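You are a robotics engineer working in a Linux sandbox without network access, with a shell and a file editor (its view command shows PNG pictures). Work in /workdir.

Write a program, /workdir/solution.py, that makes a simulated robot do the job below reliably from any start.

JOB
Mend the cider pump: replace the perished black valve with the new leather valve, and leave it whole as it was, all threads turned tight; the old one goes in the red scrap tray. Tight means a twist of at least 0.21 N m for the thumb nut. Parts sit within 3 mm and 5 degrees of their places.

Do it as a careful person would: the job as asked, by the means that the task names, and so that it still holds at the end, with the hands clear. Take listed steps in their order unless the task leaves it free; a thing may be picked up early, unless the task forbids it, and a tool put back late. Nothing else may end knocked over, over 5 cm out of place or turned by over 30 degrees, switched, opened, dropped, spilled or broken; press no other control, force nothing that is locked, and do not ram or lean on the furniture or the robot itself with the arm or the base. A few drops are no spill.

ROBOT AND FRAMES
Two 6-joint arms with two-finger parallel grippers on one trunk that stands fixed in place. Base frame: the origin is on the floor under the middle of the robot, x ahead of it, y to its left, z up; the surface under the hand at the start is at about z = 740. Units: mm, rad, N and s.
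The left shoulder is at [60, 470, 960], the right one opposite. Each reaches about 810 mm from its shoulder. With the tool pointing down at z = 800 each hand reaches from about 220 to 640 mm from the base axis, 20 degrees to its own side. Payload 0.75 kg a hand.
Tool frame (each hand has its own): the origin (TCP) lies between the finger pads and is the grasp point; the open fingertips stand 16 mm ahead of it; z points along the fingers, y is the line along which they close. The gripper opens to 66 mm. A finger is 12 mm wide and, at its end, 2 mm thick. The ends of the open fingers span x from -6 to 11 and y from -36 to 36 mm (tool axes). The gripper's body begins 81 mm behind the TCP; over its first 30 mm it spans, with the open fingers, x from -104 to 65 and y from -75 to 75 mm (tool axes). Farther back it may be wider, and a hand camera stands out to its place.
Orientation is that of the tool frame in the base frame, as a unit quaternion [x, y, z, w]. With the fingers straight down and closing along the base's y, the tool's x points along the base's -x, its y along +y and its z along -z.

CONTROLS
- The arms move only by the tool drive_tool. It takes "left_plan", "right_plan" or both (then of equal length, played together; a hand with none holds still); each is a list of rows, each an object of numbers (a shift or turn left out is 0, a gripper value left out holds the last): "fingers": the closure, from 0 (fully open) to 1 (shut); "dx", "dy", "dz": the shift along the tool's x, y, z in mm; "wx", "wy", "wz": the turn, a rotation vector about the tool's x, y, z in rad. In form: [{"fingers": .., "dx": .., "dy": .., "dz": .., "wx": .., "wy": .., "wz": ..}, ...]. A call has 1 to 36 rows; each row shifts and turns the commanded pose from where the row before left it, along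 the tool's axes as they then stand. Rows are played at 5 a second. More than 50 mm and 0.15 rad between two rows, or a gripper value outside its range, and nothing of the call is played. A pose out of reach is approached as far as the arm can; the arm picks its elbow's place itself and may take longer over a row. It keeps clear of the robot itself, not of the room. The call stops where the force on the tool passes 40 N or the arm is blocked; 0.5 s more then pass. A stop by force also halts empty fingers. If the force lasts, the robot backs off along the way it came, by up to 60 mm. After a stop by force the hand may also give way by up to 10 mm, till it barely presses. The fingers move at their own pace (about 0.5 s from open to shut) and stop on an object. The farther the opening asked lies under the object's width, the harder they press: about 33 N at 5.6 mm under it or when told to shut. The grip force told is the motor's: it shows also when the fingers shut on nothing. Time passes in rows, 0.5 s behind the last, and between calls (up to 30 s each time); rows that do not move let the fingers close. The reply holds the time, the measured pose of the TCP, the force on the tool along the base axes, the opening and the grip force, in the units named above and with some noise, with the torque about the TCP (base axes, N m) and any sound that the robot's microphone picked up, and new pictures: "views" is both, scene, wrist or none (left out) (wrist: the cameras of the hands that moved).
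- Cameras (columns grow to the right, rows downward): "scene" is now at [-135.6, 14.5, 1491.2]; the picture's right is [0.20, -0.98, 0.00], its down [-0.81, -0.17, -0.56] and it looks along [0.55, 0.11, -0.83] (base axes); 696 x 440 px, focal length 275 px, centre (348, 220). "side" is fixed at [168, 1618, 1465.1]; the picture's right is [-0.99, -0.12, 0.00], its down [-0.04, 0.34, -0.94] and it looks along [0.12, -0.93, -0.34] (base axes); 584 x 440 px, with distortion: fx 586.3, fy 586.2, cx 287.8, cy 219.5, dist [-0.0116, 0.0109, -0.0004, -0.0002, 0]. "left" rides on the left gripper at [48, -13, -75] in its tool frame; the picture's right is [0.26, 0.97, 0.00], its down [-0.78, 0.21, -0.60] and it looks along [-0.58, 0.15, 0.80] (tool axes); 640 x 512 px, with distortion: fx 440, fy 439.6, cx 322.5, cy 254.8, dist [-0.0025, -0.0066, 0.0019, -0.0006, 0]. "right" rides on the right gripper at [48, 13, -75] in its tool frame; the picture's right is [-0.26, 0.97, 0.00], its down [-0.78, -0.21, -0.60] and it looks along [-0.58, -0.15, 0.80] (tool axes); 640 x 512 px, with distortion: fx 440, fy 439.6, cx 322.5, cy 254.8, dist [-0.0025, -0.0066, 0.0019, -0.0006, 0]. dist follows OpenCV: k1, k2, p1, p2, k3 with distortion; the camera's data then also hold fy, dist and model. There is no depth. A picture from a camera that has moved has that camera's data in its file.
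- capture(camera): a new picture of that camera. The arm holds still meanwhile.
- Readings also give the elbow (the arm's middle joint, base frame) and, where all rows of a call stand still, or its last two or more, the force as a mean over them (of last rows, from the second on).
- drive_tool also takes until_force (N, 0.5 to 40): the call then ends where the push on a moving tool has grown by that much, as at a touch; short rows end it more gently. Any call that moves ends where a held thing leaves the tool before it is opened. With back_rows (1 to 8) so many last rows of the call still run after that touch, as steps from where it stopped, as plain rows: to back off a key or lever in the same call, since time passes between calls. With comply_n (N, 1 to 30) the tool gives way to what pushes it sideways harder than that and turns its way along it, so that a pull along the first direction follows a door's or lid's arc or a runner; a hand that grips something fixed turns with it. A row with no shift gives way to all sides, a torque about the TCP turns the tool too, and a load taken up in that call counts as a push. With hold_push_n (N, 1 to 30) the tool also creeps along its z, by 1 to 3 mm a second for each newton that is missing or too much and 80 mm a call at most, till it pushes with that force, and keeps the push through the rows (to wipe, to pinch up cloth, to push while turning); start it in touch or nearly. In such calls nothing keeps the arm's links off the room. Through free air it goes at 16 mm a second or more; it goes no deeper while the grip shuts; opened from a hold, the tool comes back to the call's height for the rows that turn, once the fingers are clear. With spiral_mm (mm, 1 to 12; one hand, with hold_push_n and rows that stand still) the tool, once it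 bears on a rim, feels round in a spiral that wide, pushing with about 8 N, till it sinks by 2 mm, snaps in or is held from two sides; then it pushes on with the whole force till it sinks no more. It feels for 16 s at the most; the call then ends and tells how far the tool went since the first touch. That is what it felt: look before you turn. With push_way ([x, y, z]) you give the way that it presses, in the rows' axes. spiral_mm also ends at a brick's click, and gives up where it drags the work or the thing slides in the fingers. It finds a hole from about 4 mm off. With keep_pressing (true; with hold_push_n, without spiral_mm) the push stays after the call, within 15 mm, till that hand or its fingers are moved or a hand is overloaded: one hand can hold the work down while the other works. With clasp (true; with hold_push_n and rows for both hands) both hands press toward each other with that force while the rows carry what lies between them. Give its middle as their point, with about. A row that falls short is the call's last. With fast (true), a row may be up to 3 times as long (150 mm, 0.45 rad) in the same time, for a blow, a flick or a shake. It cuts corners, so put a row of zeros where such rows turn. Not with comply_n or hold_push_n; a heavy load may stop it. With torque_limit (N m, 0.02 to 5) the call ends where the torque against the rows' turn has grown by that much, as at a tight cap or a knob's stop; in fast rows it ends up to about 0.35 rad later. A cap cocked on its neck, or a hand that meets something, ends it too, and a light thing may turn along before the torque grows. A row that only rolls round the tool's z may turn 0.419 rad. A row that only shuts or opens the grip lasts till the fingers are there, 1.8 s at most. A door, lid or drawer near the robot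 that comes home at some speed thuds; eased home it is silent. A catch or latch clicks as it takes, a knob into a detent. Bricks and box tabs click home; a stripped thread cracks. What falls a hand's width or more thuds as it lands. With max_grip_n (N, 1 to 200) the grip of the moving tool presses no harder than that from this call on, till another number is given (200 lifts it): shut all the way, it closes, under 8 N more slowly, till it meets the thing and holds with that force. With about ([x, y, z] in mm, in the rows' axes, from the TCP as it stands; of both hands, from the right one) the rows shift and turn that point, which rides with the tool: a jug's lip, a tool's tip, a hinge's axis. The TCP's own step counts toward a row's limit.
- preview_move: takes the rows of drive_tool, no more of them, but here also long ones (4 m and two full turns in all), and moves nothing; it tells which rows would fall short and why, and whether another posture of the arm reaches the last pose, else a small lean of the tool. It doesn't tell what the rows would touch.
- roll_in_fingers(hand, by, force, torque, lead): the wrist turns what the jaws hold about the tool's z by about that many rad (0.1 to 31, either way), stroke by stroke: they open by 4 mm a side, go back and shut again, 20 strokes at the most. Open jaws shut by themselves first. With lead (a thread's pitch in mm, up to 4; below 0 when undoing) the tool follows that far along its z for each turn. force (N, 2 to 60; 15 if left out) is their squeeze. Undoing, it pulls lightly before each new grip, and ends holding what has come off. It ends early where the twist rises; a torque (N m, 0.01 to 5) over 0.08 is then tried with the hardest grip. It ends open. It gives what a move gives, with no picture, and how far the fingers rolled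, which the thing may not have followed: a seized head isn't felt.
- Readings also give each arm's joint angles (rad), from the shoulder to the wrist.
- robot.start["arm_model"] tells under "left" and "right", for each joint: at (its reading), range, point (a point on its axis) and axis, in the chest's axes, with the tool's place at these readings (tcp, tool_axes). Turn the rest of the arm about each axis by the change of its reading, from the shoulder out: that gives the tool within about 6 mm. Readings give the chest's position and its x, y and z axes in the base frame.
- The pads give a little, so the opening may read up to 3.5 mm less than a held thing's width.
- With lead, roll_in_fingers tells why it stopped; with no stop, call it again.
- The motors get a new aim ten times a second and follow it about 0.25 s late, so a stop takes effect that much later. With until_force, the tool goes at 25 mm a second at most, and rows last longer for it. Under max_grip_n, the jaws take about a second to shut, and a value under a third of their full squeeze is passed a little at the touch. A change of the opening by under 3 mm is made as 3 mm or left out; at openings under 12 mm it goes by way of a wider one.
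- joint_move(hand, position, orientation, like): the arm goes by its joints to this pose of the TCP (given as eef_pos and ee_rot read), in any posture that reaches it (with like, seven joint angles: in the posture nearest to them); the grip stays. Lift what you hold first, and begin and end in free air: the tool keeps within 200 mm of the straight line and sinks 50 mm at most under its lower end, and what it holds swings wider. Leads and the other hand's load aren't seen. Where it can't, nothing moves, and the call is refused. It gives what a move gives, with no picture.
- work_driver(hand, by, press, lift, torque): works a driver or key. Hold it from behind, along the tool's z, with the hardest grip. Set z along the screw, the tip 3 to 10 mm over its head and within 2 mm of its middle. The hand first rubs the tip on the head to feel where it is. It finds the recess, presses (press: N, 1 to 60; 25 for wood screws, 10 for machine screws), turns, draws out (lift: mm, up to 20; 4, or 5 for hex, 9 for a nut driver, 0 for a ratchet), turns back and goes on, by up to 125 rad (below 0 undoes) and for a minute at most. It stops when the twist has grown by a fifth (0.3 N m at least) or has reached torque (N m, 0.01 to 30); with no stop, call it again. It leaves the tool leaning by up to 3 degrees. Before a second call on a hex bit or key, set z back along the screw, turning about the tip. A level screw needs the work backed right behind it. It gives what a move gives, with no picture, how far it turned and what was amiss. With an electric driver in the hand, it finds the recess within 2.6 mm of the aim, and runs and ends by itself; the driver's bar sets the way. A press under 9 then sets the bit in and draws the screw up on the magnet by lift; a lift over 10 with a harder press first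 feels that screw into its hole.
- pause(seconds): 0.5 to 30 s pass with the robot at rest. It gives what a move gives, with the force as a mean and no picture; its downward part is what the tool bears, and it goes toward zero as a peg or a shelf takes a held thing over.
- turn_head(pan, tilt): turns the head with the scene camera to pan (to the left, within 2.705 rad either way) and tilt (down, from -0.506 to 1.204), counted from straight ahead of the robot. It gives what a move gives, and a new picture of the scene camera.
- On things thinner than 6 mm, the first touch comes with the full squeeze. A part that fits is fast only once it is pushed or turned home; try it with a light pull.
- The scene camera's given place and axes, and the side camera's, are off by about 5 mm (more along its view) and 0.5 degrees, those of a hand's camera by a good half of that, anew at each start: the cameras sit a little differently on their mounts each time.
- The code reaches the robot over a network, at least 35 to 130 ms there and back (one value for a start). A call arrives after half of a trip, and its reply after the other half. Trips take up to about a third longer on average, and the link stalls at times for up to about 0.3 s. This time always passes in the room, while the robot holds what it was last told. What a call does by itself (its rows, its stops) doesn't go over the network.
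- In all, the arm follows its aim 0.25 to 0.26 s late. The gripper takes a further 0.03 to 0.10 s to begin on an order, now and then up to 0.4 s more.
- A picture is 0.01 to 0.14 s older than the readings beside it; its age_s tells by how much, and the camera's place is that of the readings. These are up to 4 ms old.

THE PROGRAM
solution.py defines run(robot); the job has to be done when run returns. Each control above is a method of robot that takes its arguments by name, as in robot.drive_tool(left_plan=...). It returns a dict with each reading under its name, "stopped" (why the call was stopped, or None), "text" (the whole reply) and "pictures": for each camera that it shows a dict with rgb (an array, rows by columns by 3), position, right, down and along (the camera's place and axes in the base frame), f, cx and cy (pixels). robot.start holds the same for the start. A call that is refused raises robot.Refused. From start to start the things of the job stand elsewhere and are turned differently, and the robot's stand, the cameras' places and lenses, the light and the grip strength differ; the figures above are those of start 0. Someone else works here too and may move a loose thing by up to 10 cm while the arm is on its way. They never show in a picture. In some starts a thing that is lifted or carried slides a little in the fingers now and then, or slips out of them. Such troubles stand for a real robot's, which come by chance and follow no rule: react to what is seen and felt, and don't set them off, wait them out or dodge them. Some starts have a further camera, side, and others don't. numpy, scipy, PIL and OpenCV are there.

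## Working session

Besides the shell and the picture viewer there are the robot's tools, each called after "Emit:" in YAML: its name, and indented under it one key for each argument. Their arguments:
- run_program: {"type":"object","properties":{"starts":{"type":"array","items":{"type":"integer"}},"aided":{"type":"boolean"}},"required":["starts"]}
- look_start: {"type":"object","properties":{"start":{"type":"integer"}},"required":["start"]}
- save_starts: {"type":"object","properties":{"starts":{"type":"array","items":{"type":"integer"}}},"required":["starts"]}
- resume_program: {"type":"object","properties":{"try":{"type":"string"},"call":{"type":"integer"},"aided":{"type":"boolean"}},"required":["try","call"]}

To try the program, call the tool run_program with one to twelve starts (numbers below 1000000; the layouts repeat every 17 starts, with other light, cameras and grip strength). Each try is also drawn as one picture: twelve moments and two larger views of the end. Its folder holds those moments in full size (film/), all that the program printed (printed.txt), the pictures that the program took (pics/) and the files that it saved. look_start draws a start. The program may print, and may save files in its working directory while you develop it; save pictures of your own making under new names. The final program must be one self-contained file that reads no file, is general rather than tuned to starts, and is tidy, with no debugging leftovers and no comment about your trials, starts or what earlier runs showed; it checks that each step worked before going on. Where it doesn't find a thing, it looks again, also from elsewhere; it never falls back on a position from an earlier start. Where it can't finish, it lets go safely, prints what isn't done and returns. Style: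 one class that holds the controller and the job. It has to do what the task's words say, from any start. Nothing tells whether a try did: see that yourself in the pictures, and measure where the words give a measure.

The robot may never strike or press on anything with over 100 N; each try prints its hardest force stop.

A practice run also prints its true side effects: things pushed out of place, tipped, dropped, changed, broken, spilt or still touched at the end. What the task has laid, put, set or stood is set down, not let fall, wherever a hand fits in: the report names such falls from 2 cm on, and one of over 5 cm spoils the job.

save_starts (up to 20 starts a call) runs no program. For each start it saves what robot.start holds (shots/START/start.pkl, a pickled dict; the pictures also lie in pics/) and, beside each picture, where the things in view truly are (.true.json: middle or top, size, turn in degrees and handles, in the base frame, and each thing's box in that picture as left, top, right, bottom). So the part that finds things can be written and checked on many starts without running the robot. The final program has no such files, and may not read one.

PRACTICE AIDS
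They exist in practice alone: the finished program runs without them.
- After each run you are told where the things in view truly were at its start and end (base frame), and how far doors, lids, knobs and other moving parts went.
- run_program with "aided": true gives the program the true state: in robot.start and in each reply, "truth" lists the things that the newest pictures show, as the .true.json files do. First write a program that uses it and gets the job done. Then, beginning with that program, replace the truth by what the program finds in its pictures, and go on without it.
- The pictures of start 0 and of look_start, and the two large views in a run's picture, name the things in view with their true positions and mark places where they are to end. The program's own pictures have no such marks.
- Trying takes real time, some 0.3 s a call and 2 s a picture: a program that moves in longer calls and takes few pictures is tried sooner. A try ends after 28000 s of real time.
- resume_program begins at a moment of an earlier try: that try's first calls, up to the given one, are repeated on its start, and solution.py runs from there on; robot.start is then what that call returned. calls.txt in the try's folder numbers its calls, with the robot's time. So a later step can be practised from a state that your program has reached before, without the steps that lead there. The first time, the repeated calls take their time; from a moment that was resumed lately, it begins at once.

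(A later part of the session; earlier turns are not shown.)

```bash
cd /workdir && cat src/e_arm.py src/f_body.py && cat dev.py && cat mk.sh && cat drop.py
```

```text
# ---------------------------------------------------------------- the arms

DOWN = np.diag([-1.0, 1.0, -1.0])
MOVING = [0, 1, 3, 4, 5, 6]


def aimed(way, lean):
    """The tool's axes when it leans from straight down toward the heading way, the jaws closing level."""
    return turn(UP * way) @ turn((0, -lean, 0)) @ DOWN


def make_arm(model, chest):
    """The six moving joints of an arm, as they stand at the model's readings, in the base frame."""
    points = apply(chest, np.array(model['point'])[MOVING])
    return Record(at=np.array(model['at'])[MOVING], limits=np.array(model['range'])[MOVING], points=points,
                  axes=unit(np.array(model['axis'])[MOVING] @ chest[:3, :3].T), shoulder=points[1],
                  tool=chest @ frame(model['tcp'], Rotation.from_matrix(np.array(model['tool_axes']).T).as_matrix()))


def forward(arm, joints):
    """The tool's pose, the joints' points, and how the TCP shifts and the tool turns with each joint."""
    total, points, axes = np.eye(4), [], []
    turns = Rotation.from_rotvec(arm.axes * (joints - arm.at)[:, None]).as_matrix()
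    for point, axis, rotation in zip(arm.points, arm.axes, turns):
        points.append(apply(total, point))
        axes.append(total[:3, :3] @ axis)
        total = total @ frame(point - rotation @ point, rotation)
    tool = total @ arm.tool
    return tool, np.array(points), np.hstack([np.cross(axes, tool[:3, 3] - points), axes]).T


def angle_about(axis, a, b):
    return np.arctan2(axis @ np.cross(a, b), a @ b - (a @ axis) * (b @ axis))


def solve(arm, pose):
    """The joints for a pose, elbow up and wrist bent forward; None if it is out of reach."""
    shoulder, elbow, wrist = arm.points[1], arm.points[2], arm.points[4]
    goal = apply(pose @ inverse(arm.tool), wrist) - shoulder
    upper, fore = elbow - shoulder, wrist - elbow
    cosine = (goal @ goal - upper @ upper - fore @ fore) / (2 * np.linalg.norm(upper) * np.linalg.norm(fore))
    if abs(cosine) >= 1:
        return None
    change = np.zeros(6)
    change[2] = np.arccos(cosine) - angle_about(arm.axes[2], upper, fore)
    change[0] = angle_about(arm.axes[0], wrist - shoulder, goal)
    change[1] = angle_about(arm.axes[1], upper + turn(arm.axes[2] * change[2]) @ fore,
                            turn(-arm.axes[0] * change[0]) @ goal)
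    rest = (turn(arm.axes[0] * change[0]) @ turn(arm.axes[1] * (change[1] + change[2]))).T
    rest = rest @ pose[:3, :3] @ arm.tool[:3, :3].T
    along, pointing = unit(fore), arm.tool[:3, 2]
    change[4] = np.arccos(np.clip(along @ rest @ pointing, -1, 1)) - angle_about(arm.axes[4], along, pointing)
    change[3] = angle_about(arm.axes[3], pointing, rest @ pointing)
    rest = (turn(arm.axes[3] * change[3]) @ turn(arm.axes[4] * change[4])).T @ rest
    change[5] = angle_about(arm.axes[5], arm.tool[:3, 0], rest @ arm.tool[:3, 0])
    return wrap(arm.at + change)


def ease(arm, joints):
    """How far (rad) the joints are from their stops, a straight elbow and a straight wrist."""
    if joints is None:
        return -1.0
    return min(np.min(joints - arm.limits[:, 0]), np.min(arm.limits[:, 1] - joints),
               joints[2] - 0.27, joints[4] - 0.2)


# The tool truly lies off its reading by offsets of the joints, of the arm's stand and of the tool's flange.
ERROR_SPREAD = np.r_[[0.007] * 3, [0.035] * 3, [0.003] * 12, [5.0] * 3, [0.01] * 3, [1.5] * 3, [0.006] * 3]
ERROR_REST = np.r_[[0.7] * 3, [0.004] * 3]


def carried(offset):
    """How a small shift and turn of a body at one point shows at another point, offset from it."""
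    link = np.eye(6)
    link[:3, 3:] = np.cross(np.eye(3), offset).T
    return link


def error_terms(arm, joints):
    tool, _, slopes = forward(arm, joints)
    return np.hstack([slopes, slopes * np.sin(joints), slopes * np.cos(joints),
                      carried(tool[:3, 3] - arm.shoulder), np.kron(np.eye(2), tool[:3, :3])])


# A joint trails its aim by a sag, plus its play in the way that it goes, plus a jerk of chance (rad).
# The terms of that lag are, in sixes: an offset of the commanded pose; and for each joint a passing offset,
# its sag per N m of the arm's weight and of a load, its least play, and its further play per N m.
LAG_MEAN = np.ravel([[0] * 6, [0] * 6, (0, 3.2, 1.5, 7, 2, 0), (0, 3, 3.9, 15.4, 9.2, 0), (2.7, 3, 1, 4, 4, 2.5),
                     (0, 1.8, 1.7, 0, 0, 0)]) / 1000
LAG_SPREAD = np.ravel([(4000, 4000, 7000, 14, 14, 10), [2.5] * 6, (0, 0.8, 1, 4, 4, 0), (0, 0.7, 1, 3.3, 2.3, 0),
                       (0.7, 2, 1.5, 1, 1, 0.8), (0, 0.4, 0.5, 0, 0, 0)]) / 1000
JERK = np.array([0.002, 0.003, 0.003, 0.0025, 0.003, 0.003])
JOINT_SETS = np.array([[number >> joint & 1 for joint in range(6)] for number in range(1, 64)], bool)


def torques(arm, joints, pull):
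    """What each joint bears of the arm's own weight, and of an upward pull of the hand with that force."""
    tool, points, slopes = forward(arm, joints)
    elbow, wrist, hand, tip = (np.cross(slopes[3:].T, spot - points)[:, 2] / 1000
                               for spot in (points[2], points[4], apply(tool, UP * -110), tool[:3, 3]))
    return 6.9 * elbow * (np.arange(6) < 2) + 2.9 * wrist + 8.8 * hand, pull * tip


def reserve(arm, joints, pull):
    """How much more torque (N m) the shoulder could give while the hand pulls upward with that force."""
    weight, load = torques(arm, joints, pull)
    return 10.3 - abs(weight[1] + 0.77 * load[1])


def lag_terms(arm, joints, pivot, pull):
    """How the sag and the play of each joint depend on the terms, while the hand pulls upward with that force."""
    tool, _, slopes = forward(arm, joints)
    weight, load = torques(arm, joints, pull)
    offset = np.linalg.solve(slopes, carried(tool[:3, 3] - pivot))
    return (np.hstack([offset, np.eye(6), np.diag(weight), np.diag(load), np.zeros((6, 12))]),
            np.hstack([np.zeros((6, 24)), np.eye(6), np.diag(np.abs(weight + 0.66 * load))]))


def forget(motors, first, kept):
    """Keeps only a share of what is known about six terms of the lag."""
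    keep = np.ones(len(LAG_MEAN))
    keep[first:first + 6] = kept
    motors.lag = LAG_MEAN + keep * (motors.lag - LAG_MEAN)
    motors.doubt = motors.doubt * np.outer(keep, keep) + np.diag((1 - keep ** 2) * LAG_SPREAD ** 2)


def between(poses, step, angle):
    """The poses with so many more between them that no piece is longer than the step and the angle."""
    dense = poses[:1]
    for a, b in zip(poses, poses[1:]):
        shift, twist = b[:3, 3] - a[:3, 3], turn_of(inverse(a) @ b)
        count = int(max(1, np.ceil(np.linalg.norm(shift) / step), np.ceil(np.linalg.norm(twist) / angle)))
        dense += [frame(a[:3, 3] + shift * share, a[:3, :3] @ turn(twist * share))
                  for share in np.arange(1, count + 1) / count]
    return dense


def paced(arm, path, pace):
    """The joint path cut into rows of about pace mm, shorter at both ends."""
    tools = [forward(arm, joints)[0] for joints in path]
    lengths = [max(np.linalg.norm(b[:3, 3] - a[:3, 3]), min(300, 9 * pace) * np.linalg.norm(turn_of(inverse(a) @ b)))
               for a, b in zip(tools, tools[1:])]
    along = np.cumsum([0] + lengths) + np.arange(len(path)) * 1e-6
    rows = np.arange(int(along[-1] / pace + 2.5))
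    marks = np.cumsum(np.minimum(np.minimum(rows + 1, len(rows) - rows), 2.5))
    return np.column_stack([np.interp(marks / marks[-1] * along[-1], along, column) for column in np.array(path).T])


def rows_through(poses):
    steps = [inverse(a) @ b for a, b in zip(poses, poses[1:])]
    return [dict(zip(('dx', 'dy', 'dz', 'wx', 'wy', 'wz'), map(float, np.r_[step[:3, 3], turn_of(step)])))
            for step in steps]


def best_step(slopes, error):
    """The joint step that best takes out the error, sparing joints since each one that moves also jerks."""
    best = (np.inf, None)
    for chosen in JOINT_SETS:
        step = np.zeros(6)
        part = slopes[:, chosen]
        step[chosen] = np.linalg.solve(part.T @ part + np.eye(chosen.sum()) / 0.05 ** 2, part.T @ error)
        cost = np.sum((slopes @ step - error) ** 2) + np.sum((part * JERK[chosen]) ** 2)
        if cost < best[0]:
            best = (cost, step)
    return best[1]

# ---------------------------------------------------------------- the room that a hand takes up

# Cross sections of a finger along the tool's z: z, least and most x, least and most y beyond the half opening.
FINGER_SECTIONS = np.array([(-76, -21, 21, 0, 24), (-62, -27, 28, 4, 24), (-46, -27, 28, 5, 23),
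                            (-20, -15, 19, 3, 14), (0, -8, 13, 1, 6.5), (16.4, -2, 8, 0, 1.5)], float)
HAND_BOXES = [((-21, -75, -104), (21, 75, -74)), ((-104, -27, -142), (-50, 27, -88)),
              ((-50, -20, -136), (-21, 20, -96)), ((21, -28, -95), (62, 28, -66)),
              ((-32, -32, -160), (45, 32, -104)), ((-32, -32, -222), (32, 32, -160))]


def box(low, high, girth=0.0):
    return Record(stuff=OTHER, place=frame(np.add(low, high) / 2), half=np.abs(np.subtract(high, low)) / 2 + girth)


def finger_section(z):
    return [np.interp(z, FINGER_SECTIONS[:, 0], column) for column in FINGER_SECTIONS.T[1:]]


def finger_skin():
    points = []
    for z in np.linspace(FINGER_SECTIONS[0, 0], FINGER_SECTIONS[-1, 0], 19):
        x0, x1, y0, y1 = finger_section(z)
        points += [(x, y, z) for x in np.linspace(x0, x1, int((x1 - x0) / 6) + 2) for y in (y0, y1)]
        points += [(x, (y0 + y1) / 2, z) for x in (x0, x1)]
    return np.array(points)


HAND_SKIN, FINGER_SKIN = skin([box(low, high) for low, high in HAND_BOXES], 9.0), finger_skin()


def hand_skin(width, tips=True):
    fingers = FINGER_SKIN if tips else FINGER_SKIN[FINGER_SKIN[:, 2] < 3]
    return np.vstack([HAND_SKIN] + [finger_points(fingers, width, side) for side in (-1, 1)])


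def limb(arm, joints, width, girth):
    """The hand and forearm as a thing in the tool's axes, grown by the girth."""
    tool, points, _ = forward(arm, joints)
    solids = [box(low, high, girth) for low, high in HAND_BOXES]
    solids.append(pipe(OTHER, 36 + girth, *apply(inverse(tool), points[[4, 2]])))
    for side, (low, high) in product((-1, 1), ((-76, -40), (-40, -20), (-20, -7), (-7, 5), (5, 16))):
        x0, x1, y0, y1 = finger_section(0.7 * low + 0.3 * high)
        solids.append(box(*finger_points([(x0, y0, low), (x1, y1, high)], width, side), girth))
    return Record(solids=solids, radius=np.inf, top=np.inf)


def room(arm, joints, tool, points, scene):
    """How much room the forearm and the points (tool axes) have, in margins, which grow away from the TCP."""
    elbow, wrist = forward(arm, joints)[1][[2, 4]]
    margins = np.r_[2 + 0.05 * np.linalg.norm(points, axis=1), [12] * 6]
    girths = np.r_[np.zeros(len(points)), [36] * 6]
    points = np.vstack([apply(tool, points), np.linspace(wrist, elbow, 6)])
    least = min(3.0, np.min((points[:, 2] - TABLE - girths) / margins))
    behind = points[:, 0] < 280
    if behind.any():
        least = min(least, np.min((distance(ROBOT, np.eye(4), points[behind]) - girths[behind]) / margins[behind]))
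    for thing, pose in scene:
        away, reach = (points - pose[:3, 3]) @ pose[:3, :3], girths + 3 * margins
        near = (np.hypot(away[:, 0], away[:, 1]) < thing.radius + reach) & (away[:, 2] < thing.top + reach)
        if near.any():
            least = min(least, np.min((distance(thing.solids, pose, points[near]) - girths[near]) / margins[near]))
    return least


def turned(hold, angle, upright):
    """The hold turned anticlockwise about the part's axis, or else about the tool's own."""
    return standing(0, 0, 0, angle) @ hold if upright else hold @ standing(0, 0, 0, -angle)


def longest_run(flags):
    """Where the longest run of true flags begins, and how long it is."""
    changes = np.flatnonzero(np.diff(np.r_[0, flags, 0]))
    return max(zip(changes[::2], changes[1::2] - changes[::2]), key=lambda run: run[1], default=(0, 0))


def safest(merits):
    """Of merits all round a circle, the best one among good neighbours."""
    near = sum(np.roll(np.maximum(merits, 0), shift) * (9 - abs(shift)) for shift in range(-8, 9))
    return int(np.argmax(merits + near / 400))

import pickle,time,traceback
np.set_printoptions(suppress=True,linewidth=200,precision=1)
MAXREC=6
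TRUE={'plunger':'pump plunger','foot':'cider pump foot','barrel':'copper barrel','head':'pump head','guard':'valve guard','old valve':'perished black valve','new valve':'new leather valve','tray':'red scrap tray'}
class Counted:
    def __init__(s,r,n=0): s.r=r;s.n=n;s.start=r.start;s.Refused=r.Refused;s.truth=None
    def __getattr__(s,k):
        def call(**a):
            out=getattr(s.r,k)(**a);s.n+=1
            if k=='capture': s.truth=out.get('truth')
            for l in out['text'].split('\n'):
                if 'sound' in l.lower() or 'hear' in l.lower(): print('  #%d SOUND'%s.n,l[:150])
            if out.get('stopped'): print('  #%d STOP'%s.n,out['stopped'][:130])
            return out
        return call
class Dev(PumpMender):
    STATE=('motors','belief','doubt','mounts','things','arms')
    def __init__(s,robot):
        s.log=[];s.calls=[];s.marks={};s.first=0
        s.nrec=0
        if RESUME and robot.start['time']>5:
            L=pickle.load(open('/workdir/runs/%s/log.pkl'%RESUME[0],'rb'));n,st=L['marks'][RESUME[1]]
            s.robot=Counted(robot,n);s.now=st.pop('now');s.__dict__.update(pickle.loads(st['p']));s.first=RESUME[1];s.slots=st['slots'];s.marks={k:v for k,v in L['marks'].items() if k<RESUME[1]}
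            assert abs(robot.start['time']-s.now['time'])<3,'not the resumed moment'
            if s.things.pop('knob',0):
                for n in ('plunger','head'): s.things[n]=Record(parent='foot',place=SEATS[n].copy())
            for m in s.motors.values():
                if not hasattr(m,'pivot'): m.pivot=np.array([280.,0,1090]);m.lag=LAG_MEAN;m.doubt=np.diag(LAG_SPREAD**2)
        else: super().__init__(Counted(robot))
    def p(s,*a): print('  #%d t%.0f'%(s.robot.n,s.now['time']),*a)
    def drive(s,h,rows,**o):
        r=super().drive(h,rows,**o);m=s.motors[h]
        if r=='the arm did not follow': s.p('NOFOLLOW',s.now['text'][:900])
        s.calls.append(dict(n=s.robot.n,h=h,aim=m.aim.copy(),q=s.joints(h),lag=m.lag.copy(),pivot=m.pivot,F=np.array(s.now[h+'_contact_force']),M=np.array(s.now[h+'_wrist_torque']),w=s.width(h),stop=r,tool=s.tool(h),rows=len(rows),fing='fingers' in rows[0] or 'dx' not in rows[0],held=s.group(h)[1:2]))
        return r
    def view(s,h):
        v=super().view(h);v.i=len(s.log)
        s.log.append(dict(h=h,tag='#%d'%s.robot.n,jpg=cv2.imencode('.jpg',v.rgb,[1,95])[1],pose=v.pose,focal=v.focal,centre=v.centre,mount=s.mounts[h],width=s.width(h),tool=s.tool(h),truth=s.robot.truth,world={n:s.pose(n) for n in s.things},hiding=v.hiding,parents={n:t.parent for n,t in s.things.items()},fits=[]))
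        return v
    def match(s,view,name,guesses,spread,reach):
        global fit
        old=fit;got=[]
        def spy(*a): got.append(old(*a));return got[-1]
        fit=spy
        try: r=super().match(view,name,guesses,spread,reach)
        finally: fit=old
        if got:
            b=r or max(got,key=lambda f:f.quality+f.colour/2)
            s.log[view.i]['fits'].append((name,s.shape(name)[1],b.pose,view.pose,r is not None,b.quality,b.colour,b.count))
            s.p('v%d %s %s q%.2f c%.2f n%d'%(view.i,name,'ok' if r else 'BAD',b.quality,b.colour,b.count),'d',b.pose[:3,3]-guesses[0][:3,3] if len(guesses)==1 else b.pose[:3,3],'tilt %.1f'%np.degrees(np.arccos(min(1,b.pose[2,2]))),s.err(name,b.pose) if name!='foot' else '')
        return r
    def err(s,name,pose):
        T=[o for o in s.robot.truth or [] if 'centre' in o and o['name']==TRUE.get(name,'thumb nut')]
        if not T: return ''
        o=min(T,key=lambda o:np.linalg.norm(pose[:2,3]-o['centre'][:2]));c=apply(pose,(0,-17.5*(name=='head'),o['size'][2]/2-(name=='head')))
        F=[o for o in s.robot.truth if 'centre' in o and o['name']==TRUE['foot']]
        off=np.r_[s.pose('foot')[:2,3]-F[0]['centre'][:2],0] if F else 0
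        return 'err %s true %s yaw %.0f tilt %.0f'%(c-o['centre']-off,o['centre'],o['yaw'],o['tilt'])
    def slide(s,name,goal,end,stride=5.):
        h,point=s.holder(name),s.point(name);n=s.robot.n;r=super().slide(name,goal,end,stride);s.p('slide to %.0f x%d: %.1f aside'%(end,s.robot.n-n,r),np.degrees(gap(s.tool(h),goal,point)[3:]),gap(s.tool(h),goal,point)[:2],'F',s.now[h+'_contact_force']);return r
    def settle(s,h,goal,within,point=(0,0,0),tries=8):
        n=s.robot.n;super().settle(h,goal,within,point,tries);g=gap(s.tool(h),goal,point);s.p('settle x%d'%(s.robot.n-n),g[:3],np.degrees(g[3:]))
    def clamp(s,h,n):
        try: super().clamp(h,n)
        finally: s.p('clamp',h,n,s.width(h),s.now[h+'_gripper_force'])
    def comes_away(s,h):
        z=s.tool(h)[2,3];r=super().comes_away(h);s.p('pull',r,'%.1f'%(s.tool(h)[2,3]-z),s.width(h));return r
    def wring(s,n,k): c=s.robot.n;r=super().wring(n,k);s.p('wring %.2f x%d'%(r,s.robot.n-c),s.width(k.hand));return r
    def recover(s,n):
        s.p('RECOVER',n,[l.strip()[-30:] for l in traceback.format_exception(s.why)[-3:-1] for l in l.split('\n')[:1]] if s.why else '');s.nrec+=1
        if s.nrec>MAXREC: raise RuntimeError('dev limit')
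        super().recover(n)
    why=None
    def rise(s,h,n): r=super().rise(h,n);s.p('rise %.1f'%r);return r
    def pass_gate(s,n,p,g): s.p('gate',n,g);super().pass_gate(n,p,g)
    def turning(s,n,hands,arcs):
        b=super().turning(n,hands,arcs)
        if b: s.p('turning',arcs,b.hand,'span %.1f lean %.2f'%(b.span,b.lean))
        return b
    def take(s,n,g): s.p('take',n,g.hand,'lean %.2f merit %.2f to'%(np.arccos(min(1,-g.hold[2,2])),g.merit),g.target[:3,3] if hasattr(g,'target') else 'FALLEN %.2f way %.2f'%(tilt_of(s.pose(n)),heading(s.pose(n)[:3,2])));super().take(n,g)
    def follow(s,h,g):
        t=s.now['time'];super().follow(h,g);s.p('went',h,g[:3,3],'off',s.tool(h)[:3,3]-g[:3,3],'%.0fs'%(s.now['time']-t))
    def steps(s): return super().steps()[s.first:LAST]
    def persist(s,step,*a):
        k=s.first;s.first+=1;s.p('=== STEP',k,a[0])
        s.marks[k]=(s.robot.n,dict(p=pickle.dumps({n:getattr(s,n) for n in s.STATE}),slots=s.slots,now={n:v for n,v in s.now.items() if n!='pictures'}))
        def spy(*a):
            try: return step(*a)
            except LookupError as e: s.why=e;raise
        super().persist(spy,*a)
def run(robot):
    import sys,os,io,contextlib
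    d=Dev(robot);buf=io.StringIO()
    try:
        with contextlib.redirect_stdout(buf):
            try: d.mend()
            except Exception: print(traceback.format_exc())
    finally:
        t=buf.getvalue();open('dev.txt','w').write(t);pickle.dump(dict(log=d.log,marks=d.marks,calls=d.calls,arms=d.arms),open('log.pkl','wb'))
        print('t%.0f'%d.now['time'],' | '.join([l.strip()[:110] for l in t.split('\n') if any(k in l for k in ('RECOVER','NOFOLLOW','Stopped','SOUND','Error','could not'))][:8]),'| steps done:',t.count('Done:'))
#!/bin/sh
# mk.sh: final program; mk.sh dev [LAST [RUN STEP]]: with the logging subclass, stopping before step LAST, resuming at STEP of RUN
cd /workdir
if [ "$1" = dev ]; then
 cat src/[a-y]_*.py dev.py > solution.py
 echo "LAST=${2:-None}" >> solution.py
 if [ -n "$3" ]; then echo "RESUME=('$3',$4)" >> solution.py; grep "STEP $4 " runs/$3/dev.txt; else echo "RESUME=None" >> solution.py; fi
else cat src/[a-z]_*.py > solution.py; fi
python3 -m py_compile solution.py

# ---- practice only: drops made on purpose, to test the recovery
class Drop(Dev):
    dropped=()
    def let_fall(s,h,n,low,high):
        r=s.rng;T=s.tool(h)
        for _ in range(30):
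            G=nudged(T,np.r_[0,0,r.uniform(25,55),level(r.uniform(0,6.3))*r.uniform(low,high)],T[:3,3])
            if s.merit(h,[G],s.outside(h),s.scene(s.group(h)))>.6 and np.abs(s.joints_for(h,G)-s.joints(h)).max()<1.5:
                s.move(h,backed(T,up=25));s.move(h,G);break
        s.p('DROP',n,s.middle(n),'tilt %.2f'%tilt_of(s.pose(n)))
    def follow(s,h,g):
        n=s.held(h)
        if n and n not in s.dropped and n!='plunger':
            s.dropped+=(n,)
            if n=='barrel' or s.rng.random()<.55 and n!='new valve' and n!='old valve':
                super().follow(h,g);s.let_fall(h,n,.55,.9)
            elif 'valve' in n and s.rng.random()<.5: s.let_fall(h,n,.6,1.2)
            else:
                path=sum(s.route(h,g),[]);s.glide(h,path[:max(1,int(len(path)*s.rng.uniform(.25,1)))],30);s.p('DROP on way',n,s.middle(n))
            s.jaws(h,66);s.move(h,backed(s.tool(h),15));s.jaws(h,0)
        super().follow(h,g)
    def discover(s,v,n,poses,area=BENCH):
        r=super().discover(v,n,poses,area);s.p('discover',n,len(poses),r,'tilt %.2f'%tilt_of(s.pose(n)));return r
    def release(s,n,p,pl): s.p('release',n,'tilt %.2f'%tilt_of(pl));super().release(n,p,pl)
    def true_plunger(s,tag):
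        for cam in ('scene','left','right'):
            s.robot.capture(camera=cam);T={o['name']:o for o in s.robot.truth if 'centre' in o}
            if 'plunger grip' in T and 'pump plunger' in T: break
        else: s.p('TRUE',tag,'unseen',list(T));return None
        a,b=np.array(T['pump plunger']['centre']),np.array(T['plunger grip']['centre']);z=unit(b-a)
        P=frame(b-132.5*z,aligning(UP,z));H=T.get('pump head')
        s.p('TRUE',tag,'knob',b,'tilt',T['pump plunger']['tilt'],'way %.2f'%heading(z),H and ('head',apply(inverse(P),H['centre']),H['centre'][2],H['tilt']))
        return P
    def topple(s,_):
        n='plunger';s.watch_out(n);g=s.grip_for(n,[s.pose(n)],s.own_hands(n));s.take(n,g);h=g.hand
        s.move(h,backed(s.tool(h),up=25));s.let_fall(h,n,.35,.6)
        s.jaws(h,66);s.stand(n,'table',standing(*s.middle(n)[:2],740));s.move(h,backed(s.tool(h),30,40))
        P=s.true_plunger('fell')
        if P is None or tilt_of(P)<.3: return True
        s.note(n,'table',P);m=s.middle(n);h='left' if m[1]>0 else 'right'
        for d in (450,330,240):
            if s.gaze(h,m,d): s.view(h)
        PARTS[n].waist=138;s.things.pop('head')
        PARTS['knob']=part(PLUNGER[3:])
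        global FALLEN_LEANS
        FALLEN_LEANS=[(0,1),(-.3,1),(0,-1),(.3,1),(.3,-1)]
        g=s.grip_for_fallen(n);h=g.hand;s.jaws(h,66);s.travel(h,backed(P@g.hold,45));v=s.view(h)
        f=fit(v,PLUNGER[2:],P,firmness(10,6,.02,.05)+spin_lock(P),(),45);s.p('knob fit q%.2f'%f.quality,apply(f.pose,UP*138)-apply(P,UP*138))
        if f.quality>.4: P=f.pose;s.note(n,'table',P)
        s.move(h,backed(P@g.hold,2));s.centre(h,n,g.hold);s.p('width',s.jaws(h,0))
        s.move(h,backed(s.tool(h),up=165),pace=8);s.view(h);s.true_plunger('hang');s.p('tool',s.tool(h)[:3,3],s.width(h))
        s.drive(h,[{'fingers':1.0},{},{}],max_grip_n=18);s.true_plunger('hang18');s.p('grip',s.now[h+'_gripper_force'],s.width(h))
        s.drive(h,[{'fingers':1.0},{},{}],max_grip_n=11);Q=s.true_plunger('hang11');s.p('grip',s.now[h+'_gripper_force'],s.width(h))
        s.drive(h,[{'fingers':1.0},{}],max_grip_n=200)
        s.note(n,h,frame(apply(s.tool(h),PARTS[n].pad)-UP*138));s.things['head']=Record(parent=n,place=HEAD_ON_PISTON)
        try: s.set_aside(n)
        except LookupError: pass
        s.true_plunger('set');s.view(h)
        return True
    def steps(s): return super().steps()+[('topple',s.topple,'plunger')]
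    def persist(s,step,*a):
        s.nrec=0
        try: super().persist(step,*a)
        except RuntimeError as e:
            s.p('Stopped step:',e)
            s.let_go()
def run(robot):
    import sys,os,io,contextlib
    d=Drop(robot);buf=io.StringIO();d.rng=np.random.default_rng(int(abs(robot.start['left_eef_pos'][0])*1000))
    try:
        with contextlib.redirect_stdout(buf):
            try: d.mend()
            except Exception: print(traceback.format_exc())
    finally:
        t=buf.getvalue();open('dev.txt','w').write(t);pickle.dump(dict(log=d.log,marks=d.marks,calls=d.calls,arms=d.arms),open('log.pkl','wb'))
        print('t%.0f'%d.now['time'],' | '.join([l.strip()[:110] for l in t.split('\n') if any(k in l for k in ('Stopped','Error','could not'))][:5]))
```

```bash
cd /workdir && cat ev.py lg.py t47.py t31.py show.py rep.py && python3 ev.py 043_start111 | head -60
```

```text
import sys,re,glob
for r in sys.argv[1:]:
  for d in sorted(glob.glob('runs/'+r+'*')):
    print('==',d);out=[];last=None
    for l in open(d+'/dev.txt'):
        l=l.strip();m=re.match(r'#(\d+) (t\d+ )?(.*)',l)
        if not m: continue
        n,t=m[1],m[3];k=None
        if 'STEP' in t: k='\n'+t[9:]+' #'+n
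        elif t.startswith('DROP'): k='DROP'+('w' if 'way' in t else '')
        elif t.startswith('discover') and 'True' in t and not re.search('tray|foot',t): w=t.split();k='d%s:%s'%(w[-4],w[-1][:3])
        elif 'FALLEN' in t: k='GRIP#'+n
        elif t.startswith('release'): k='rel'+t[-4:]
        elif t.startswith('RECOVER') and 'notice_slips' not in t: k='R(%s #%s)'%(re.findall(r'in (\w+)',t)[-1] if ' in ' in t else '',n)
        elif t.startswith('STOP'): k='STOP(%s #%s)'%('slip' if 'left the tool' in t else t[30:60],n)
        elif t.startswith('Stopped'): k='FAIL(%s #%s)'%(t[14:],n)
        elif t.startswith('TRUE'): k='T(%s)'%re.sub(r'\s+|array|head|\'',' ',t[5:])
        if k: out.append(k)
    print(' '.join(out)[:2500])
import sys,re,glob
d=glob.glob('runs/'+sys.argv[1]+'*')[0];a,b=int(sys.argv[2]),int(sys.argv[3]);pat=sys.argv[4] if len(sys.argv)>4 else '.'
for l in open(d+'/dev.txt'):
    m=re.match(r'\s*#(\d+) (t\d+ )?(.*)',l)
    if m and a<=int(m[1])<=b and re.search(pat,m[3]):
        t=m[3]
        if t.startswith('RECOVER'): t=t[:20]+str(re.findall(r'in (\w+)',t))
        print(m[1],re.sub(r'\s+',' ',t).replace('.0,',',').replace('.0]',']').replace('[ ','[')[:135])
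from show import *
V=views(sys.argv[1]);name=sys.argv[2]
for i in map(int,sys.argv[3:]):
    v=V[i];S=PARTS[name].solids
    others=[(PARTS[n].solids,p) for n,p in v.world.items() if n not in(name,'dish')]
    t=time.time();up=scan(v,S,[standing(0,0,0,y) for y in PARTS[name].yaws]);t1=time.time()
    G=scan(v,S,fallen_poses(name,6));t2=time.time()
    print(i,'scan %.1f %.1f'%(t1-t,t2-t1),[(o['centre'],o['tilt']) for o in v.truth if 'centre' in o and o['name'][-3:]==name[-3:]])
    for g in up[:2]+G[:6]:
        f=fit(v,S,g,firmness(25,20,.08,.2),others,24)
        print('   %.2f'%tilt_of(g),'q%.2f c%.2f n%d'%(f.quality,f.colour,f.count),apply(f.pose,UP*PARTS[name].top/2),'tilt %.2f way %.2f'%(tilt_of(f.pose),heading(f.pose[:3,2])))
from show import *
V=views(sys.argv[1])
idx=list(map(int,sys.argv[4:]))
mont([draw(V[i],[],1,0.7)[::-1,::-1].copy() for i in idx],'v/m1.png',int(sys.argv[2]),float(sys.argv[3]),[str(i) for i in idx])
# show.py RUN cols scale [idx...] : logged views with the fitted outlines
from dbg import *
sys.modules["__main__"].Record=Record
def views(run):
    L=pickle.load(open(glob.glob('/workdir/runs/'+run+'*')[0]+'/log.pkl','rb'));out=[]
    for e in L['log']:
        v=Record(**e);v.rgb=cv2.imdecode(v.jpg,1);v.tone=cv2.GaussianBlur(16*np.sqrt(v.rgb.astype(np.float32)),(0,0),0.7);v.clues=None
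        v.free=np.zeros(v.rgb.shape[:2],bool);v.free[5:-5,5:-5]=True;mask_fingers(v,v.mount,v.width);out.append(v)
    return out
def marked(v,sc=1):
    if not v.fits: return draw(v,[],sc)
    v.pose=v.fits[-1][3]
    return draw(v,[(PARTS[n].solids if isinstance(al,bool) else al,v.pose@inverse(vp)@p) for n,al,p,vp,*_ in v.fits],sc,sp=7)
if __name__=='__main__':
    V=views(sys.argv[1]);idx=[int(a) for a in sys.argv[4:]] or range(len(V))
    mont([marked(V[i]) for i in idx],'v/m1.png',int(sys.argv[2]),float(sys.argv[3]),[f'{i} {V[i].h} {V[i].tag}' for i in idx])
def rep(f,a,b):
    f='/workdir/src/'+[n for n in __import__('os').listdir('/workdir/src') if n.startswith(f+'_')][0] if len(f)==1 else f
    s=open(f).read();assert a in s,(f,a);open(f,'w').write(s.replace(a,b))
== runs/043_start111

0 search #0 d1:0.0 
1 first nut #22 DROP d1:0.0 d1:0.0 FAIL(I cannot find the first nut #177) 
2 second nut #179 DROPw d13:3.1 d13:1.5 d1:0.0 d13:0.9 d1:0.0 d13:1.5 d13:3.1 d13:1.5 d1:0.0 d26:1.5 GRIP#345 rel0.15 d26:0.0 
3 plunger #378 rel0.00 
4 barrel #418 DROP d1:0.0 
5 guard #450 DROP d30:0.0 
6 old valve #483 DROPw d14:3.1 GRIP#518 rel1.50 d1:0.0 d14:3.1 GRIP#554 d14:3.1 GRIP#562 rel1.50 d1:0.0 d14:3.1 GRIP#596 STOP(slip #609) d14:3.1 GRIP#615 rel1.50 d1:0.0 d14:3.1 GRIP#649 rel1.50 FAIL(dev limit #675) 
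7 new valve #677 DROP d14:0.0 rel0.00 
8 plunger #740 DROP T(fell knob [187. 357. 845.] tilt 46 way -2.45 (   ,  ([ -4.3, -17.5, 41.8]), 772.0, 41)) T(hang knob [ 190. 357. 1011.] tilt 1 way -2.34 (   ,  ([ -4.9, -20. , -100.2]), 779.0, 5)) T(hang18 knob [ 190. 357. 1012.] tilt 1 way -2.34 (   ,  ([ -4.9, -20. , -101.2]), 779.0, 5)) T(hang11 knob [ 190. 357. 1012.] tilt 1 way -2.34 (   ,  ([ -4.9, -20. , -101.2]), 779.0, 5)) rel0.00 T(set knob [315. 487. 758.] tilt 0 way 0.81 (   ,  ([ 26.2, 12.3, -21.7]), 779.0, 5))
```

```bash
cd /workdir && for d in runs/04[012]_* runs/03[0-9]_*; do [ -f $d/dev.txt ] && awk -v d=$d '/=== STEP/{s=$0} /left the tool/{print d, s, "|", $1}' $d/dev.txt; done | cut -c1-150; python3 ev.py 042 | tr '\n' ' ' | sed 's/==/\n==/g' | sed -E 's/[0-9]+ (search|first nut|second nut|plunger|barrel|guard|old valve|new valve) #[0-9]+  //g' | cut -c1-600
```

```text
runs/041_start18   #641 t866 === STEP 4 barrel | #654
runs/041_start30   #762 t1144 === STEP 14 second nut | #780
runs/041_start33   #136 t242 === STEP 2 second nut | #230
runs/042_start15   #1117 t1656 === STEP 12 first nut | #1130
runs/042_start18   #1224 t1697 === STEP 14 second nut | #1669
runs/042_start22   #379 t602 === STEP 6 old valve | #408
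runs/042_start24   #20 t50 === STEP 1 first nut | #122
runs/042_start25   #755 t1054 === STEP 11 second nut | #801
runs/042_start33   #283 t482 === STEP 4 barrel | #304
runs/030_start1   #189 t315 === STEP 2 second nut | #209

== runs/042_start10  11 second nut #591 R(sight #596)  14 second nut #739 STOP(and): the torque grew by the a #826)  15 first nut #842 STOP(nd): the torque grew by the am #855)  16 second nut #880 STOP(and): the torque grew by the a #893)  17 old valve #907 
== runs/042_start11  14 second nut #721 STOP(nd): the torque grew by the am #822)  15 first nut #843 STOP(nd): the torque grew by the am #859)  16 second nut #881 STOP(nd): the torque grew by the am #895)  17 old valve #916 
== runs/042_start15  9 barrel #520 R(pass_gate #701)  11 second nut #940 R(start_thread #1072)  12 first nut #1117 STOP(slip #1130)  14 second nut #1244 STOP(nd): the torque grew by the am #1334)  15 first nut #1349 STOP(nd): the torque grew by the am #1363)  16 second nut #1390 STOP(nd): the torque grew by the am #1403)  17 old valve #1422 
== runs/042_start18  11 second nut #1030 R(bring #1046)  14 second nut #1224 STOP(and): the torque grew by the a #1578) STOP(and): the torque grew by the a #1624) STOP(and): the torque grew by the a #1650) STOP(slip #1669) R(twist #1671) STOP(and): the torque grew by the a #1690) STOP(and): the torque grew by the a #1724)  15 first nut #1747 STOP(nd): the torque grew by the am #1757)  16 second nut #1775 STOP(and): the torque grew by the a #1786) STOP(and): the torque grew by the a #1814) STOP(and): the torque grew by the a #1847)  17 old valve #1868 
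== runs/042_start2  12 first nut #630 R(sight #634)  14 second nut #748 STOP(and): the torque grew by the a #846)  15 first nut #866 STOP(nd): the torque grew by the am #879)  16 second nut #904 STOP(and): the torque grew by the a #916)  17 old valve #937 
== runs/042_start20  1 first nut #20 R(centre #54)  14 second nut #833 STOP(and): the torque grew by the a #926)  15 first nut #948 STOP(and): the torque grew by the a #964)  16 second nut #989 STOP(and): the torque grew by the a #1000)  17 old valve #1017 
== runs/042_start22  6 old valve #379 STOP(slip #408)  8 guard #460 R(sight #471)  14 second nut #750 STOP(nd): the torque grew by the am #892) R(centre #904) STOP(nd): the torque grew by the am #924)  15 first nut #947 STOP(nd): the torque grew by the am #963)  16 second nut #985 STOP(nd): the torque grew by the am #998)  17 old valve #1009 
== runs/042_start24  1 first nut #20 STOP(slip #122)  12 first nut #690 R(sight #694)  14 second nut #817 STOP(and): the torque grew by the a #917)  15 first nut #938 STOP(nd): the torque grew by the am #955) STOP(nd): the torque grew by the am #991)  16 second nut #1003 STOP(and): the torque grew by the a #1019)  17 old valve #1041 
== runs/042_start25  2 second nut #136 R(centre #173) R(centre #187) R(centre #252)  11 second nut #755 STOP(slip #801) R(centre #820) R(sight #829) STOP(and): the force on the tool pa #839) R(centre #848) 
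== runs/042_start26  9 barrel #477 R(sight #486)  14 second nut #747 STOP(nd): the torque grew by the am #841)  15 first nut #861 STOP(nd): the torque grew by the am #876)  16 second nut #895 STOP(nd): the torque grew by the am #907)  17 old valve #920 
== runs/042_start30  14 second nut #808 STOP(and): the torque grew by the a #907)  15 first nut #927 STOP(nd): the torque grew by the am #937)  16 second nut #966 STOP(and): the torque grew by the a #980)  17 old valve #1002 
== runs/042_start33  4 barrel #283 STOP(slip #304) 
```

```bash
cd /workdir && python3 lg.py 042_start15 1125 1140 | cut -c1-120; echo; python3 lg.py 042_start22 404 416 | cut -c1-120; echo; python3 lg.py 042_start24 116 132 | cut -c1-120; echo; python3 lg.py 042_start25 795 812 | cut -c1-120; echo; python3 lg.py 042_start33 298 312 | cut -c1-120
```

```text
1125 settle x1 [0.5 -0.1 -0.6] [0. -0.3 -0. ]
1127 clamp left first nut 25.1 33.5
1130 STOP stopped in row 1 (left hand): the held thing left the tool; the commanded pose is now the measured one
1130 RECOVER first nut ['['drive', 'notice_slips']
1133 went left [350.9 279.2 908.4] off [1.4 1.6 -0.4] 4s
1134 v156 first nut ok q0.90 c0.47 n56 d [2. -4.2 0.4] tilt 0.1 err [-1.3 -1.3 0.4] true [444, 281, 749] yaw 141 tilt 0
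1134 turning True left span 1.1 lean 0.00
1134 take first nut left lean 0.00 merit 1.03 to [456.3 154.5 903. ]
1136 went left [449. 276.4 792.4] off [-1.1 -1.6 0. ] 4s
1137 v157 first nut ok q0.91 c0.81 n105 d [2.3 3.1 -2.9] tilt 0.5 err [0.9 1.8 -2.5] true [444, 281, 749] yaw 141 tilt 0
1139 settle x1 [0.3 -0.7 -0.7] [-0.1 -0.5 -0.2]
1140 v158 first nut ok q0.93 c0.77 n119 d [-0.4 -0.6 0.3] tilt 0.4 err [0.5 1.2 -2.2] true [444, 281, 749] yaw 141 tilt 

405 slide to 32 x5: 33.0 aside [-0.2 0.3 -0.2] [-0.6 -1.1] F [-3.7, -7.7, -1.6]
406 v51 old valve ok q0.67 c0.99 n185 d [2.6 1.2 -2.1] tilt 1.1 err [0.8 0.1 -0.9] true [374, 69, 824] yaw -59 tilt 0
408 STOP stopped in row 13 (right hand): the held thing left the tool; the commanded pose is now the measured one
408 RECOVER old valve ['['drive', 'notice_slips']
411 went right [342.1 -251.6 910.5] off [0.5 0.9 0.6] 4s
412 v52 old valve ok q0.94 c0.52 n108 d [7.4 -2.9 3.3] tilt 0.3 err [-2.2 -1. -0.7] true [449, -252, 753] yaw -131 tilt 
413 went right [252.6 -252.2 1095.8] off [-0.3 -0.4 0.2] 3s
414 v53 tray ok q0.96 c0.81 n200 d [445.7 -250.6 728.7] tilt 3.2 err [2.5 0.4 -10.8] true [439, -249, 752] yaw -77 tilt 
415 went right [344.8 -249.8 902.8] off [-0.4 0.8 -0.6] 6s
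416 v54 tray ok q0.88 c0.88 n330 d [-2.2 -2.8 7.4] tilt 1.3 err [1. -1.8 -3.4] true [439, -249, 752] yaw -77 tilt 0

117 slide to 20 x2: 21.8 aside [0.5 0.5 0.2] [-0.3 0.2] F [4.1, -5, -2.7]
118 v14 first nut ok q0.93 c0.55 n94 d [0.2 -1.2 -1.4] tilt 1.2 err [1. -2.4 -1. ] true [415, 116, 942] yaw 83 tilt 1
120 went left [444.7 241.6 795.7] off [-0.8 0.9 0.5] 6s
121 v15 first nut BAD q0.34 c0.48 n95 d [-0.9 2.5 -10.9] tilt 0.3 err [1.7 1.5 21.6] true [444, 251, 749] yaw 96 tilt 0
122 STOP stopped in row 1 (left hand): the held thing left the tool; the commanded pose is now the measured one
122 RECOVER first nut ['['drive', 'notice_slips']
125 went left [345.7 243.7 914.3] off [-0.6 -0.9 0.4] 4s
126 v16 first nut ok q0.85 c0.66 n55 d [0.6 1.2 0.8] tilt 0.0 err [3.2 0.2 0.8] true [444, 251, 749] yaw 96 tilt 0
126 === STEP 2 second nut
126 turning False right span 1.1 lean 0.00
128 went left [300. 380. 1060.] off [2. -1.2 -1.1] 3s
129 went right [336.7 18.2 948. ] off [-1.3 0.9 -1. ] 4s
130 v17 foot ok q0.85 c0.63 n537 d [0.2 1.8 1.7] tilt 0.1 
130 v17 second nut ok q0.89 c0.80 n120 d [-0.1 -0.1 0.1] tilt 0.0 err [-0.5 -0.3 0.1] true [340, 27, 905] yaw -129 tilt 
131 settle x0 [-0.1 -0.7 -0. ] [-0. 0.1 0.3]
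132 v18 foot ok q0.84 c0.63 n559 d [-0.1 -0.3 0.3] tilt 0.1 
132 v18 second nut ok q0.96 c0.74 n130 d [-0. -0.2 0. ] tilt 0.0 err [-0.5 -0.3 0. ] true [340, 27, 905] yaw -129 tilt 0

796 clamp right second nut 25.2 33.2
799 slide to 22 x3: 22.6 aside [-0.1 0. -0.3] [0.2 0. ] F [4.2, 4.9, -4]
800 v120 second nut ok q0.78 c0.71 n85 d [-0.3 0.5 -0.9] tilt 0.4 err [-0.5 -0.4 0.9] true [284, -6, 771] yaw 128 tilt 0
801 STOP stopped in row 4 (right hand): the held thing left the tool; the commanded pose is now the measured one
801 RECOVER second nut [['drive', 'notice_slips']
804 went right [194.3 -43.3 909.1] off [-0.1 -1.1 -0.3] 4s
805 v121 second nut ok q0.76 c0.54 n54 d [2.7 2.4 -3.1] tilt 0.2 err [-2. 0.3 -6.1] true [290, -15, 752] yaw 148 tilt 52
805 turning True right span 0.8 lean 0.19
805 take second nut right lean 0.19 merit 1.03 to [428.7 8.9 903. ]
807 went right [293.3 -17.4 788.2] off [0.8 0.1 0.1] 4s
808 v122 second nut BAD q0.53 c0.51 n108 d [1.8 7.7 -2.1] tilt 0.5 err [-0.1 8. -8.2] true [290, -15, 752] yaw 148 tilt 
808 v122 second nut ok q0.57 c0.50 n109 d [1.6 7. -1.5] tilt 1.8 err [-0.2 7.4 -7.6] true [290, -15, 752] yaw 148 tilt 5
809 settle x0 [-1.6 -0.2 0.2] [-0. 0. -0.2]
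810 v123 second nut ok q0.58 c0.49 n119 d [-0.5 2.4 -3.3] tilt 0.2 err [-0.9 9.7 -10.8] true [290, -15, 752] yaw 148 til

301 slide to 42 x5: 41.4 aside [-0.8 0.4 -0.2] [-0.3 -1.5] F [-0.2, 0.4, -3.7]
302 v34 barrel ok q1.00 c0.79 n95 d [-0.5 -0.3 -0.1] tilt 0.8 err [0.4 -1.1 -0.7] true [307, 71, 878] yaw -130 tilt 1
304 SOUND heard: thud
304 STOP stopped in row 13 (right hand): the held thing left the tool; the commanded pose is now the measured one
304 RECOVER barrel ['lut['drive', 'notice_slips']
307 went right [257.1 -183.8 991. ] off [-1.9 2.5 -0.2] 4s
308 v35 barrel BAD q0.23 c0.00 n139 d [20.5 -12.7 7. ] tilt 0.2 err [106.1 112.5 30. ] true [290, -296, 767] yaw -142 ti
308 v35 barrel BAD q0.14 c0.00 n134 d [-12. 0.4 0.9] tilt 0.3 err [73.3 125.8 23.9] true [290, -296, 767] yaw -142 tilt 
309 went right [193.7 -190.9 1092.6] off [0.9 -2. 2.4] 3s
310 v36 barrel BAD q0.44 c0.63 n110 d [278.5 -289.3 728.6] tilt 11.0 err [-24.6 15.8 10.6] true [290, -296, 767] yaw -14
311 went right [117.5 -104.2 1092.6] off [1. -0.2 1.4] 4s
312 v37 barrel BAD q0.40 c0.40 n104 d [277.1 -290.6 739.2] tilt 4.5 err [-19.5 5.3 22. ] true [290, -296, 767] yaw -142 
```

```bash
cd /workdir && python3 lg.py 043_start111 118 180 | cut -c1-130 | head -50; python3 t31.py 043_start111 3 0.6 16 17 18 19 20 21
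```

```text
121 pull True 12.2 26.9
123 slide to 20 x2: 19.2 aside [0.3 0.1 0.2] [0.6 0. ] F [-3.2, 1.3, -3.2]
124 v15 first nut ok q0.91 c0.81 n89 d [-0.1 -0.6 -1. ] tilt 0.8 err [-0.7 -0.6 -1.6] true [374, 174, 944] yaw 136 tilt 1
125 went left [445.9 319.9 794.1] off [-3.6 0.8 -1.1] 6s
127 DROP first nut [437.2 312.7 828.4] tilt 0.73
130 RECOVER first nut ['['drive', 'notice_slips']
133 went left [346.9 313.3 904.9] off [1.5 -0.2 0.4] 3s
134 v16 first nut BAD q0.20 c0.23 n71 d [-18.3 -6.7 -3.4] tilt 52.1 err [22.9 -2.3 -10.9] true [404, 321, 753] yaw -14 tilt 90
134 v16 first nut BAD q0.45 c0.50 n68 d [-32.4 -4.6 -14.8] tilt 52.9 err [8.9 -0.2 -22.3] true [404, 321, 753] yaw -14 tilt 90
135 went left [253.3 301.9 1093.3] off [2. -0.8 1.5] 4s
136 v17 first nut BAD q0.00 c1.00 n0 d [373.7 -2.3 740. ] tilt 0.0 err [-9.3 -59.6 -156. ] true [385, 60, 905] yaw -84 tilt 0
136 discover first nut 1 False tilt 0.91
136 v17 first nut BAD q0.00 c1.00 n0 d [381.6 1.5 747.1] tilt 52.1 err [2.2 -62. -152.4] true [385, 60, 905] yaw -84 tilt 0
136 discover first nut 13 False tilt 0.91
137 went left [284.4 334.2 1093.3] off [0. -0.5 0.1] 20s
138 v18 first nut BAD q0.00 c1.00 n0 d [383.2 161.7 740. ] tilt 0.0 err [0.2 104.3 -156. ] true [385, 60, 905] yaw -84 tilt 0
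138 discover first nut 1 False tilt 0.91
138 v18 first nut BAD q0.51 c0.14 n22 d [429.7 485.7 750.6] tilt 90.1 err [33.1 174.5 -2.4] true [404, 321, 753] yaw -14 tilt 90
138 discover first nut 13 False tilt 0.91
139 went left [112.9 349.8 1093.3] off [4.7 1.6 -0.5] 18s
140 v19 first nut BAD q0.61 c0.11 n35 d [397.7 325. 741.8] tilt 0.2 err [-4.4 6.7 -2.2] true [404, 321, 753] yaw -14 tilt 90
140 discover first nut 1 False tilt 0.91
140 v19 first nut BAD q0.40 c0.00 n32 d [475.8 493.8 763.5] tilt 52.4 err [70.1 169.3 16. ] true [404, 321, 753] yaw -14 tilt 90
140 discover first nut 13 False tilt 0.91
141 went left [284.1 83.1 1093.3] off [3.5 2. 0.5] 20s
142 v20 first nut ok q0.70 c0.57 n36 d [395.9 310.8 748.3] tilt 1.4 err [-6.2 -7.7 4.3] true [404, 321, 753] yaw -14 tilt 90
142 discover first nut 1 True tilt 0.00
143 went left [299.3 305.1 916.6] off [-1.6 -1.9 1.4] 5s
144 v21 first nut BAD q0.47 c0.33 n58 d [-1.7 2.9 1.4] tilt 0.1 err [-7.8 -4.6 5.7] true [404, 321, 753] yaw -14 tilt 90
144 v21 first nut BAD q0.50 c0.33 n58 d [-3.8 2.6 5.2] tilt 0.4 err [-9.9 -5. 9.5] true [404, 321, 753] yaw -14 tilt 90
144 v20 first nut BAD q0.00 c1.00 n0 d [483.5 28.6 747.1] tilt 52.1 err [96.9 -22.6 -152.4] true [385, 60, 905] yaw -84 tilt 0
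144 discover first nut 13 False tilt 0.00
145 went left [118.5 106.6 1093.3] off [3.9 -0.3 0.2] 21s
146 v22 first nut ok q0.66 c0.62 n35 d [408. 320.1 733. ] tilt 0.9 err [6.1 1.8 -11. ] true [404, 321, 753] yaw -14 tilt 90
146 discover first nut 1 True tilt 0.00
147 went left [311.5 312.7 901.4] off [-2.1 -4.7 0.3] 6s
148 v23 first nut BAD q0.47 c0.37 n54 d [-3.3 -4.5 -4.3] tilt 0.1 err [2.6 -2.8 -15.3] true [404, 321, 753] yaw -14 tilt 90
148 v23 first nut BAD q0.49 c0.39 n54 d [-1.1 -4.2 -7.9] tilt 0.3 err [4.9 -2.4 -18.8] true [404, 321, 753] yaw -14 tilt 90
148 v22 first nut BAD q0.00 c1.00 n0 d [573.3 9.9 747.1] tilt 52.1 err [186.7 -41.2 -152.4] true [385, 60, 905] yaw -84 tilt 0
148 discover first nut 13 False tilt 0.00
149 went left [300. 380. 1060.] off [-1.7 0. -1.1] 21s
150 went right [280.8 -84.6 1097.4] off [-1.2 -1.9 -0.1] 3s
151 v24 first nut BAD q0.00 c1.00 n0 d [392. 51.6 740. ] tilt 0.0 err [9. -5.8 -156. ] true [385, 60, 905] yaw -84 tilt 0
151 discover first nut 1 False tilt 0.00
151 v24 first nut BAD q0.69 c0.00 n31 d [604.7 183.5 739.9] tilt 50.7 err [209.6 -134.6 -7.4] true [404, 321, 753] yaw -14 tilt 90
151 discover first nut 13 False tilt 0.00
152 went right [115.5 -108.5 1097.4] off [-0.8 2.9 -1. ] 21s
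153 v25 first nut BAD q0.00 c1.00 n0 d [573.3 168.9 740. ] tilt 0.0 err [190.3 111.6 -156. ] true [385, 60, 905] yaw -84 tilt 0
153 discover first nut 1 False tilt 0.00
153 v25 first nut BAD q0.00 c1.00 n0 d [580.3 168.9 747.1] tilt 52.1 err [190.2 111.6 -152.4] true [385, 60, 905] yaw -84 tilt 0
```

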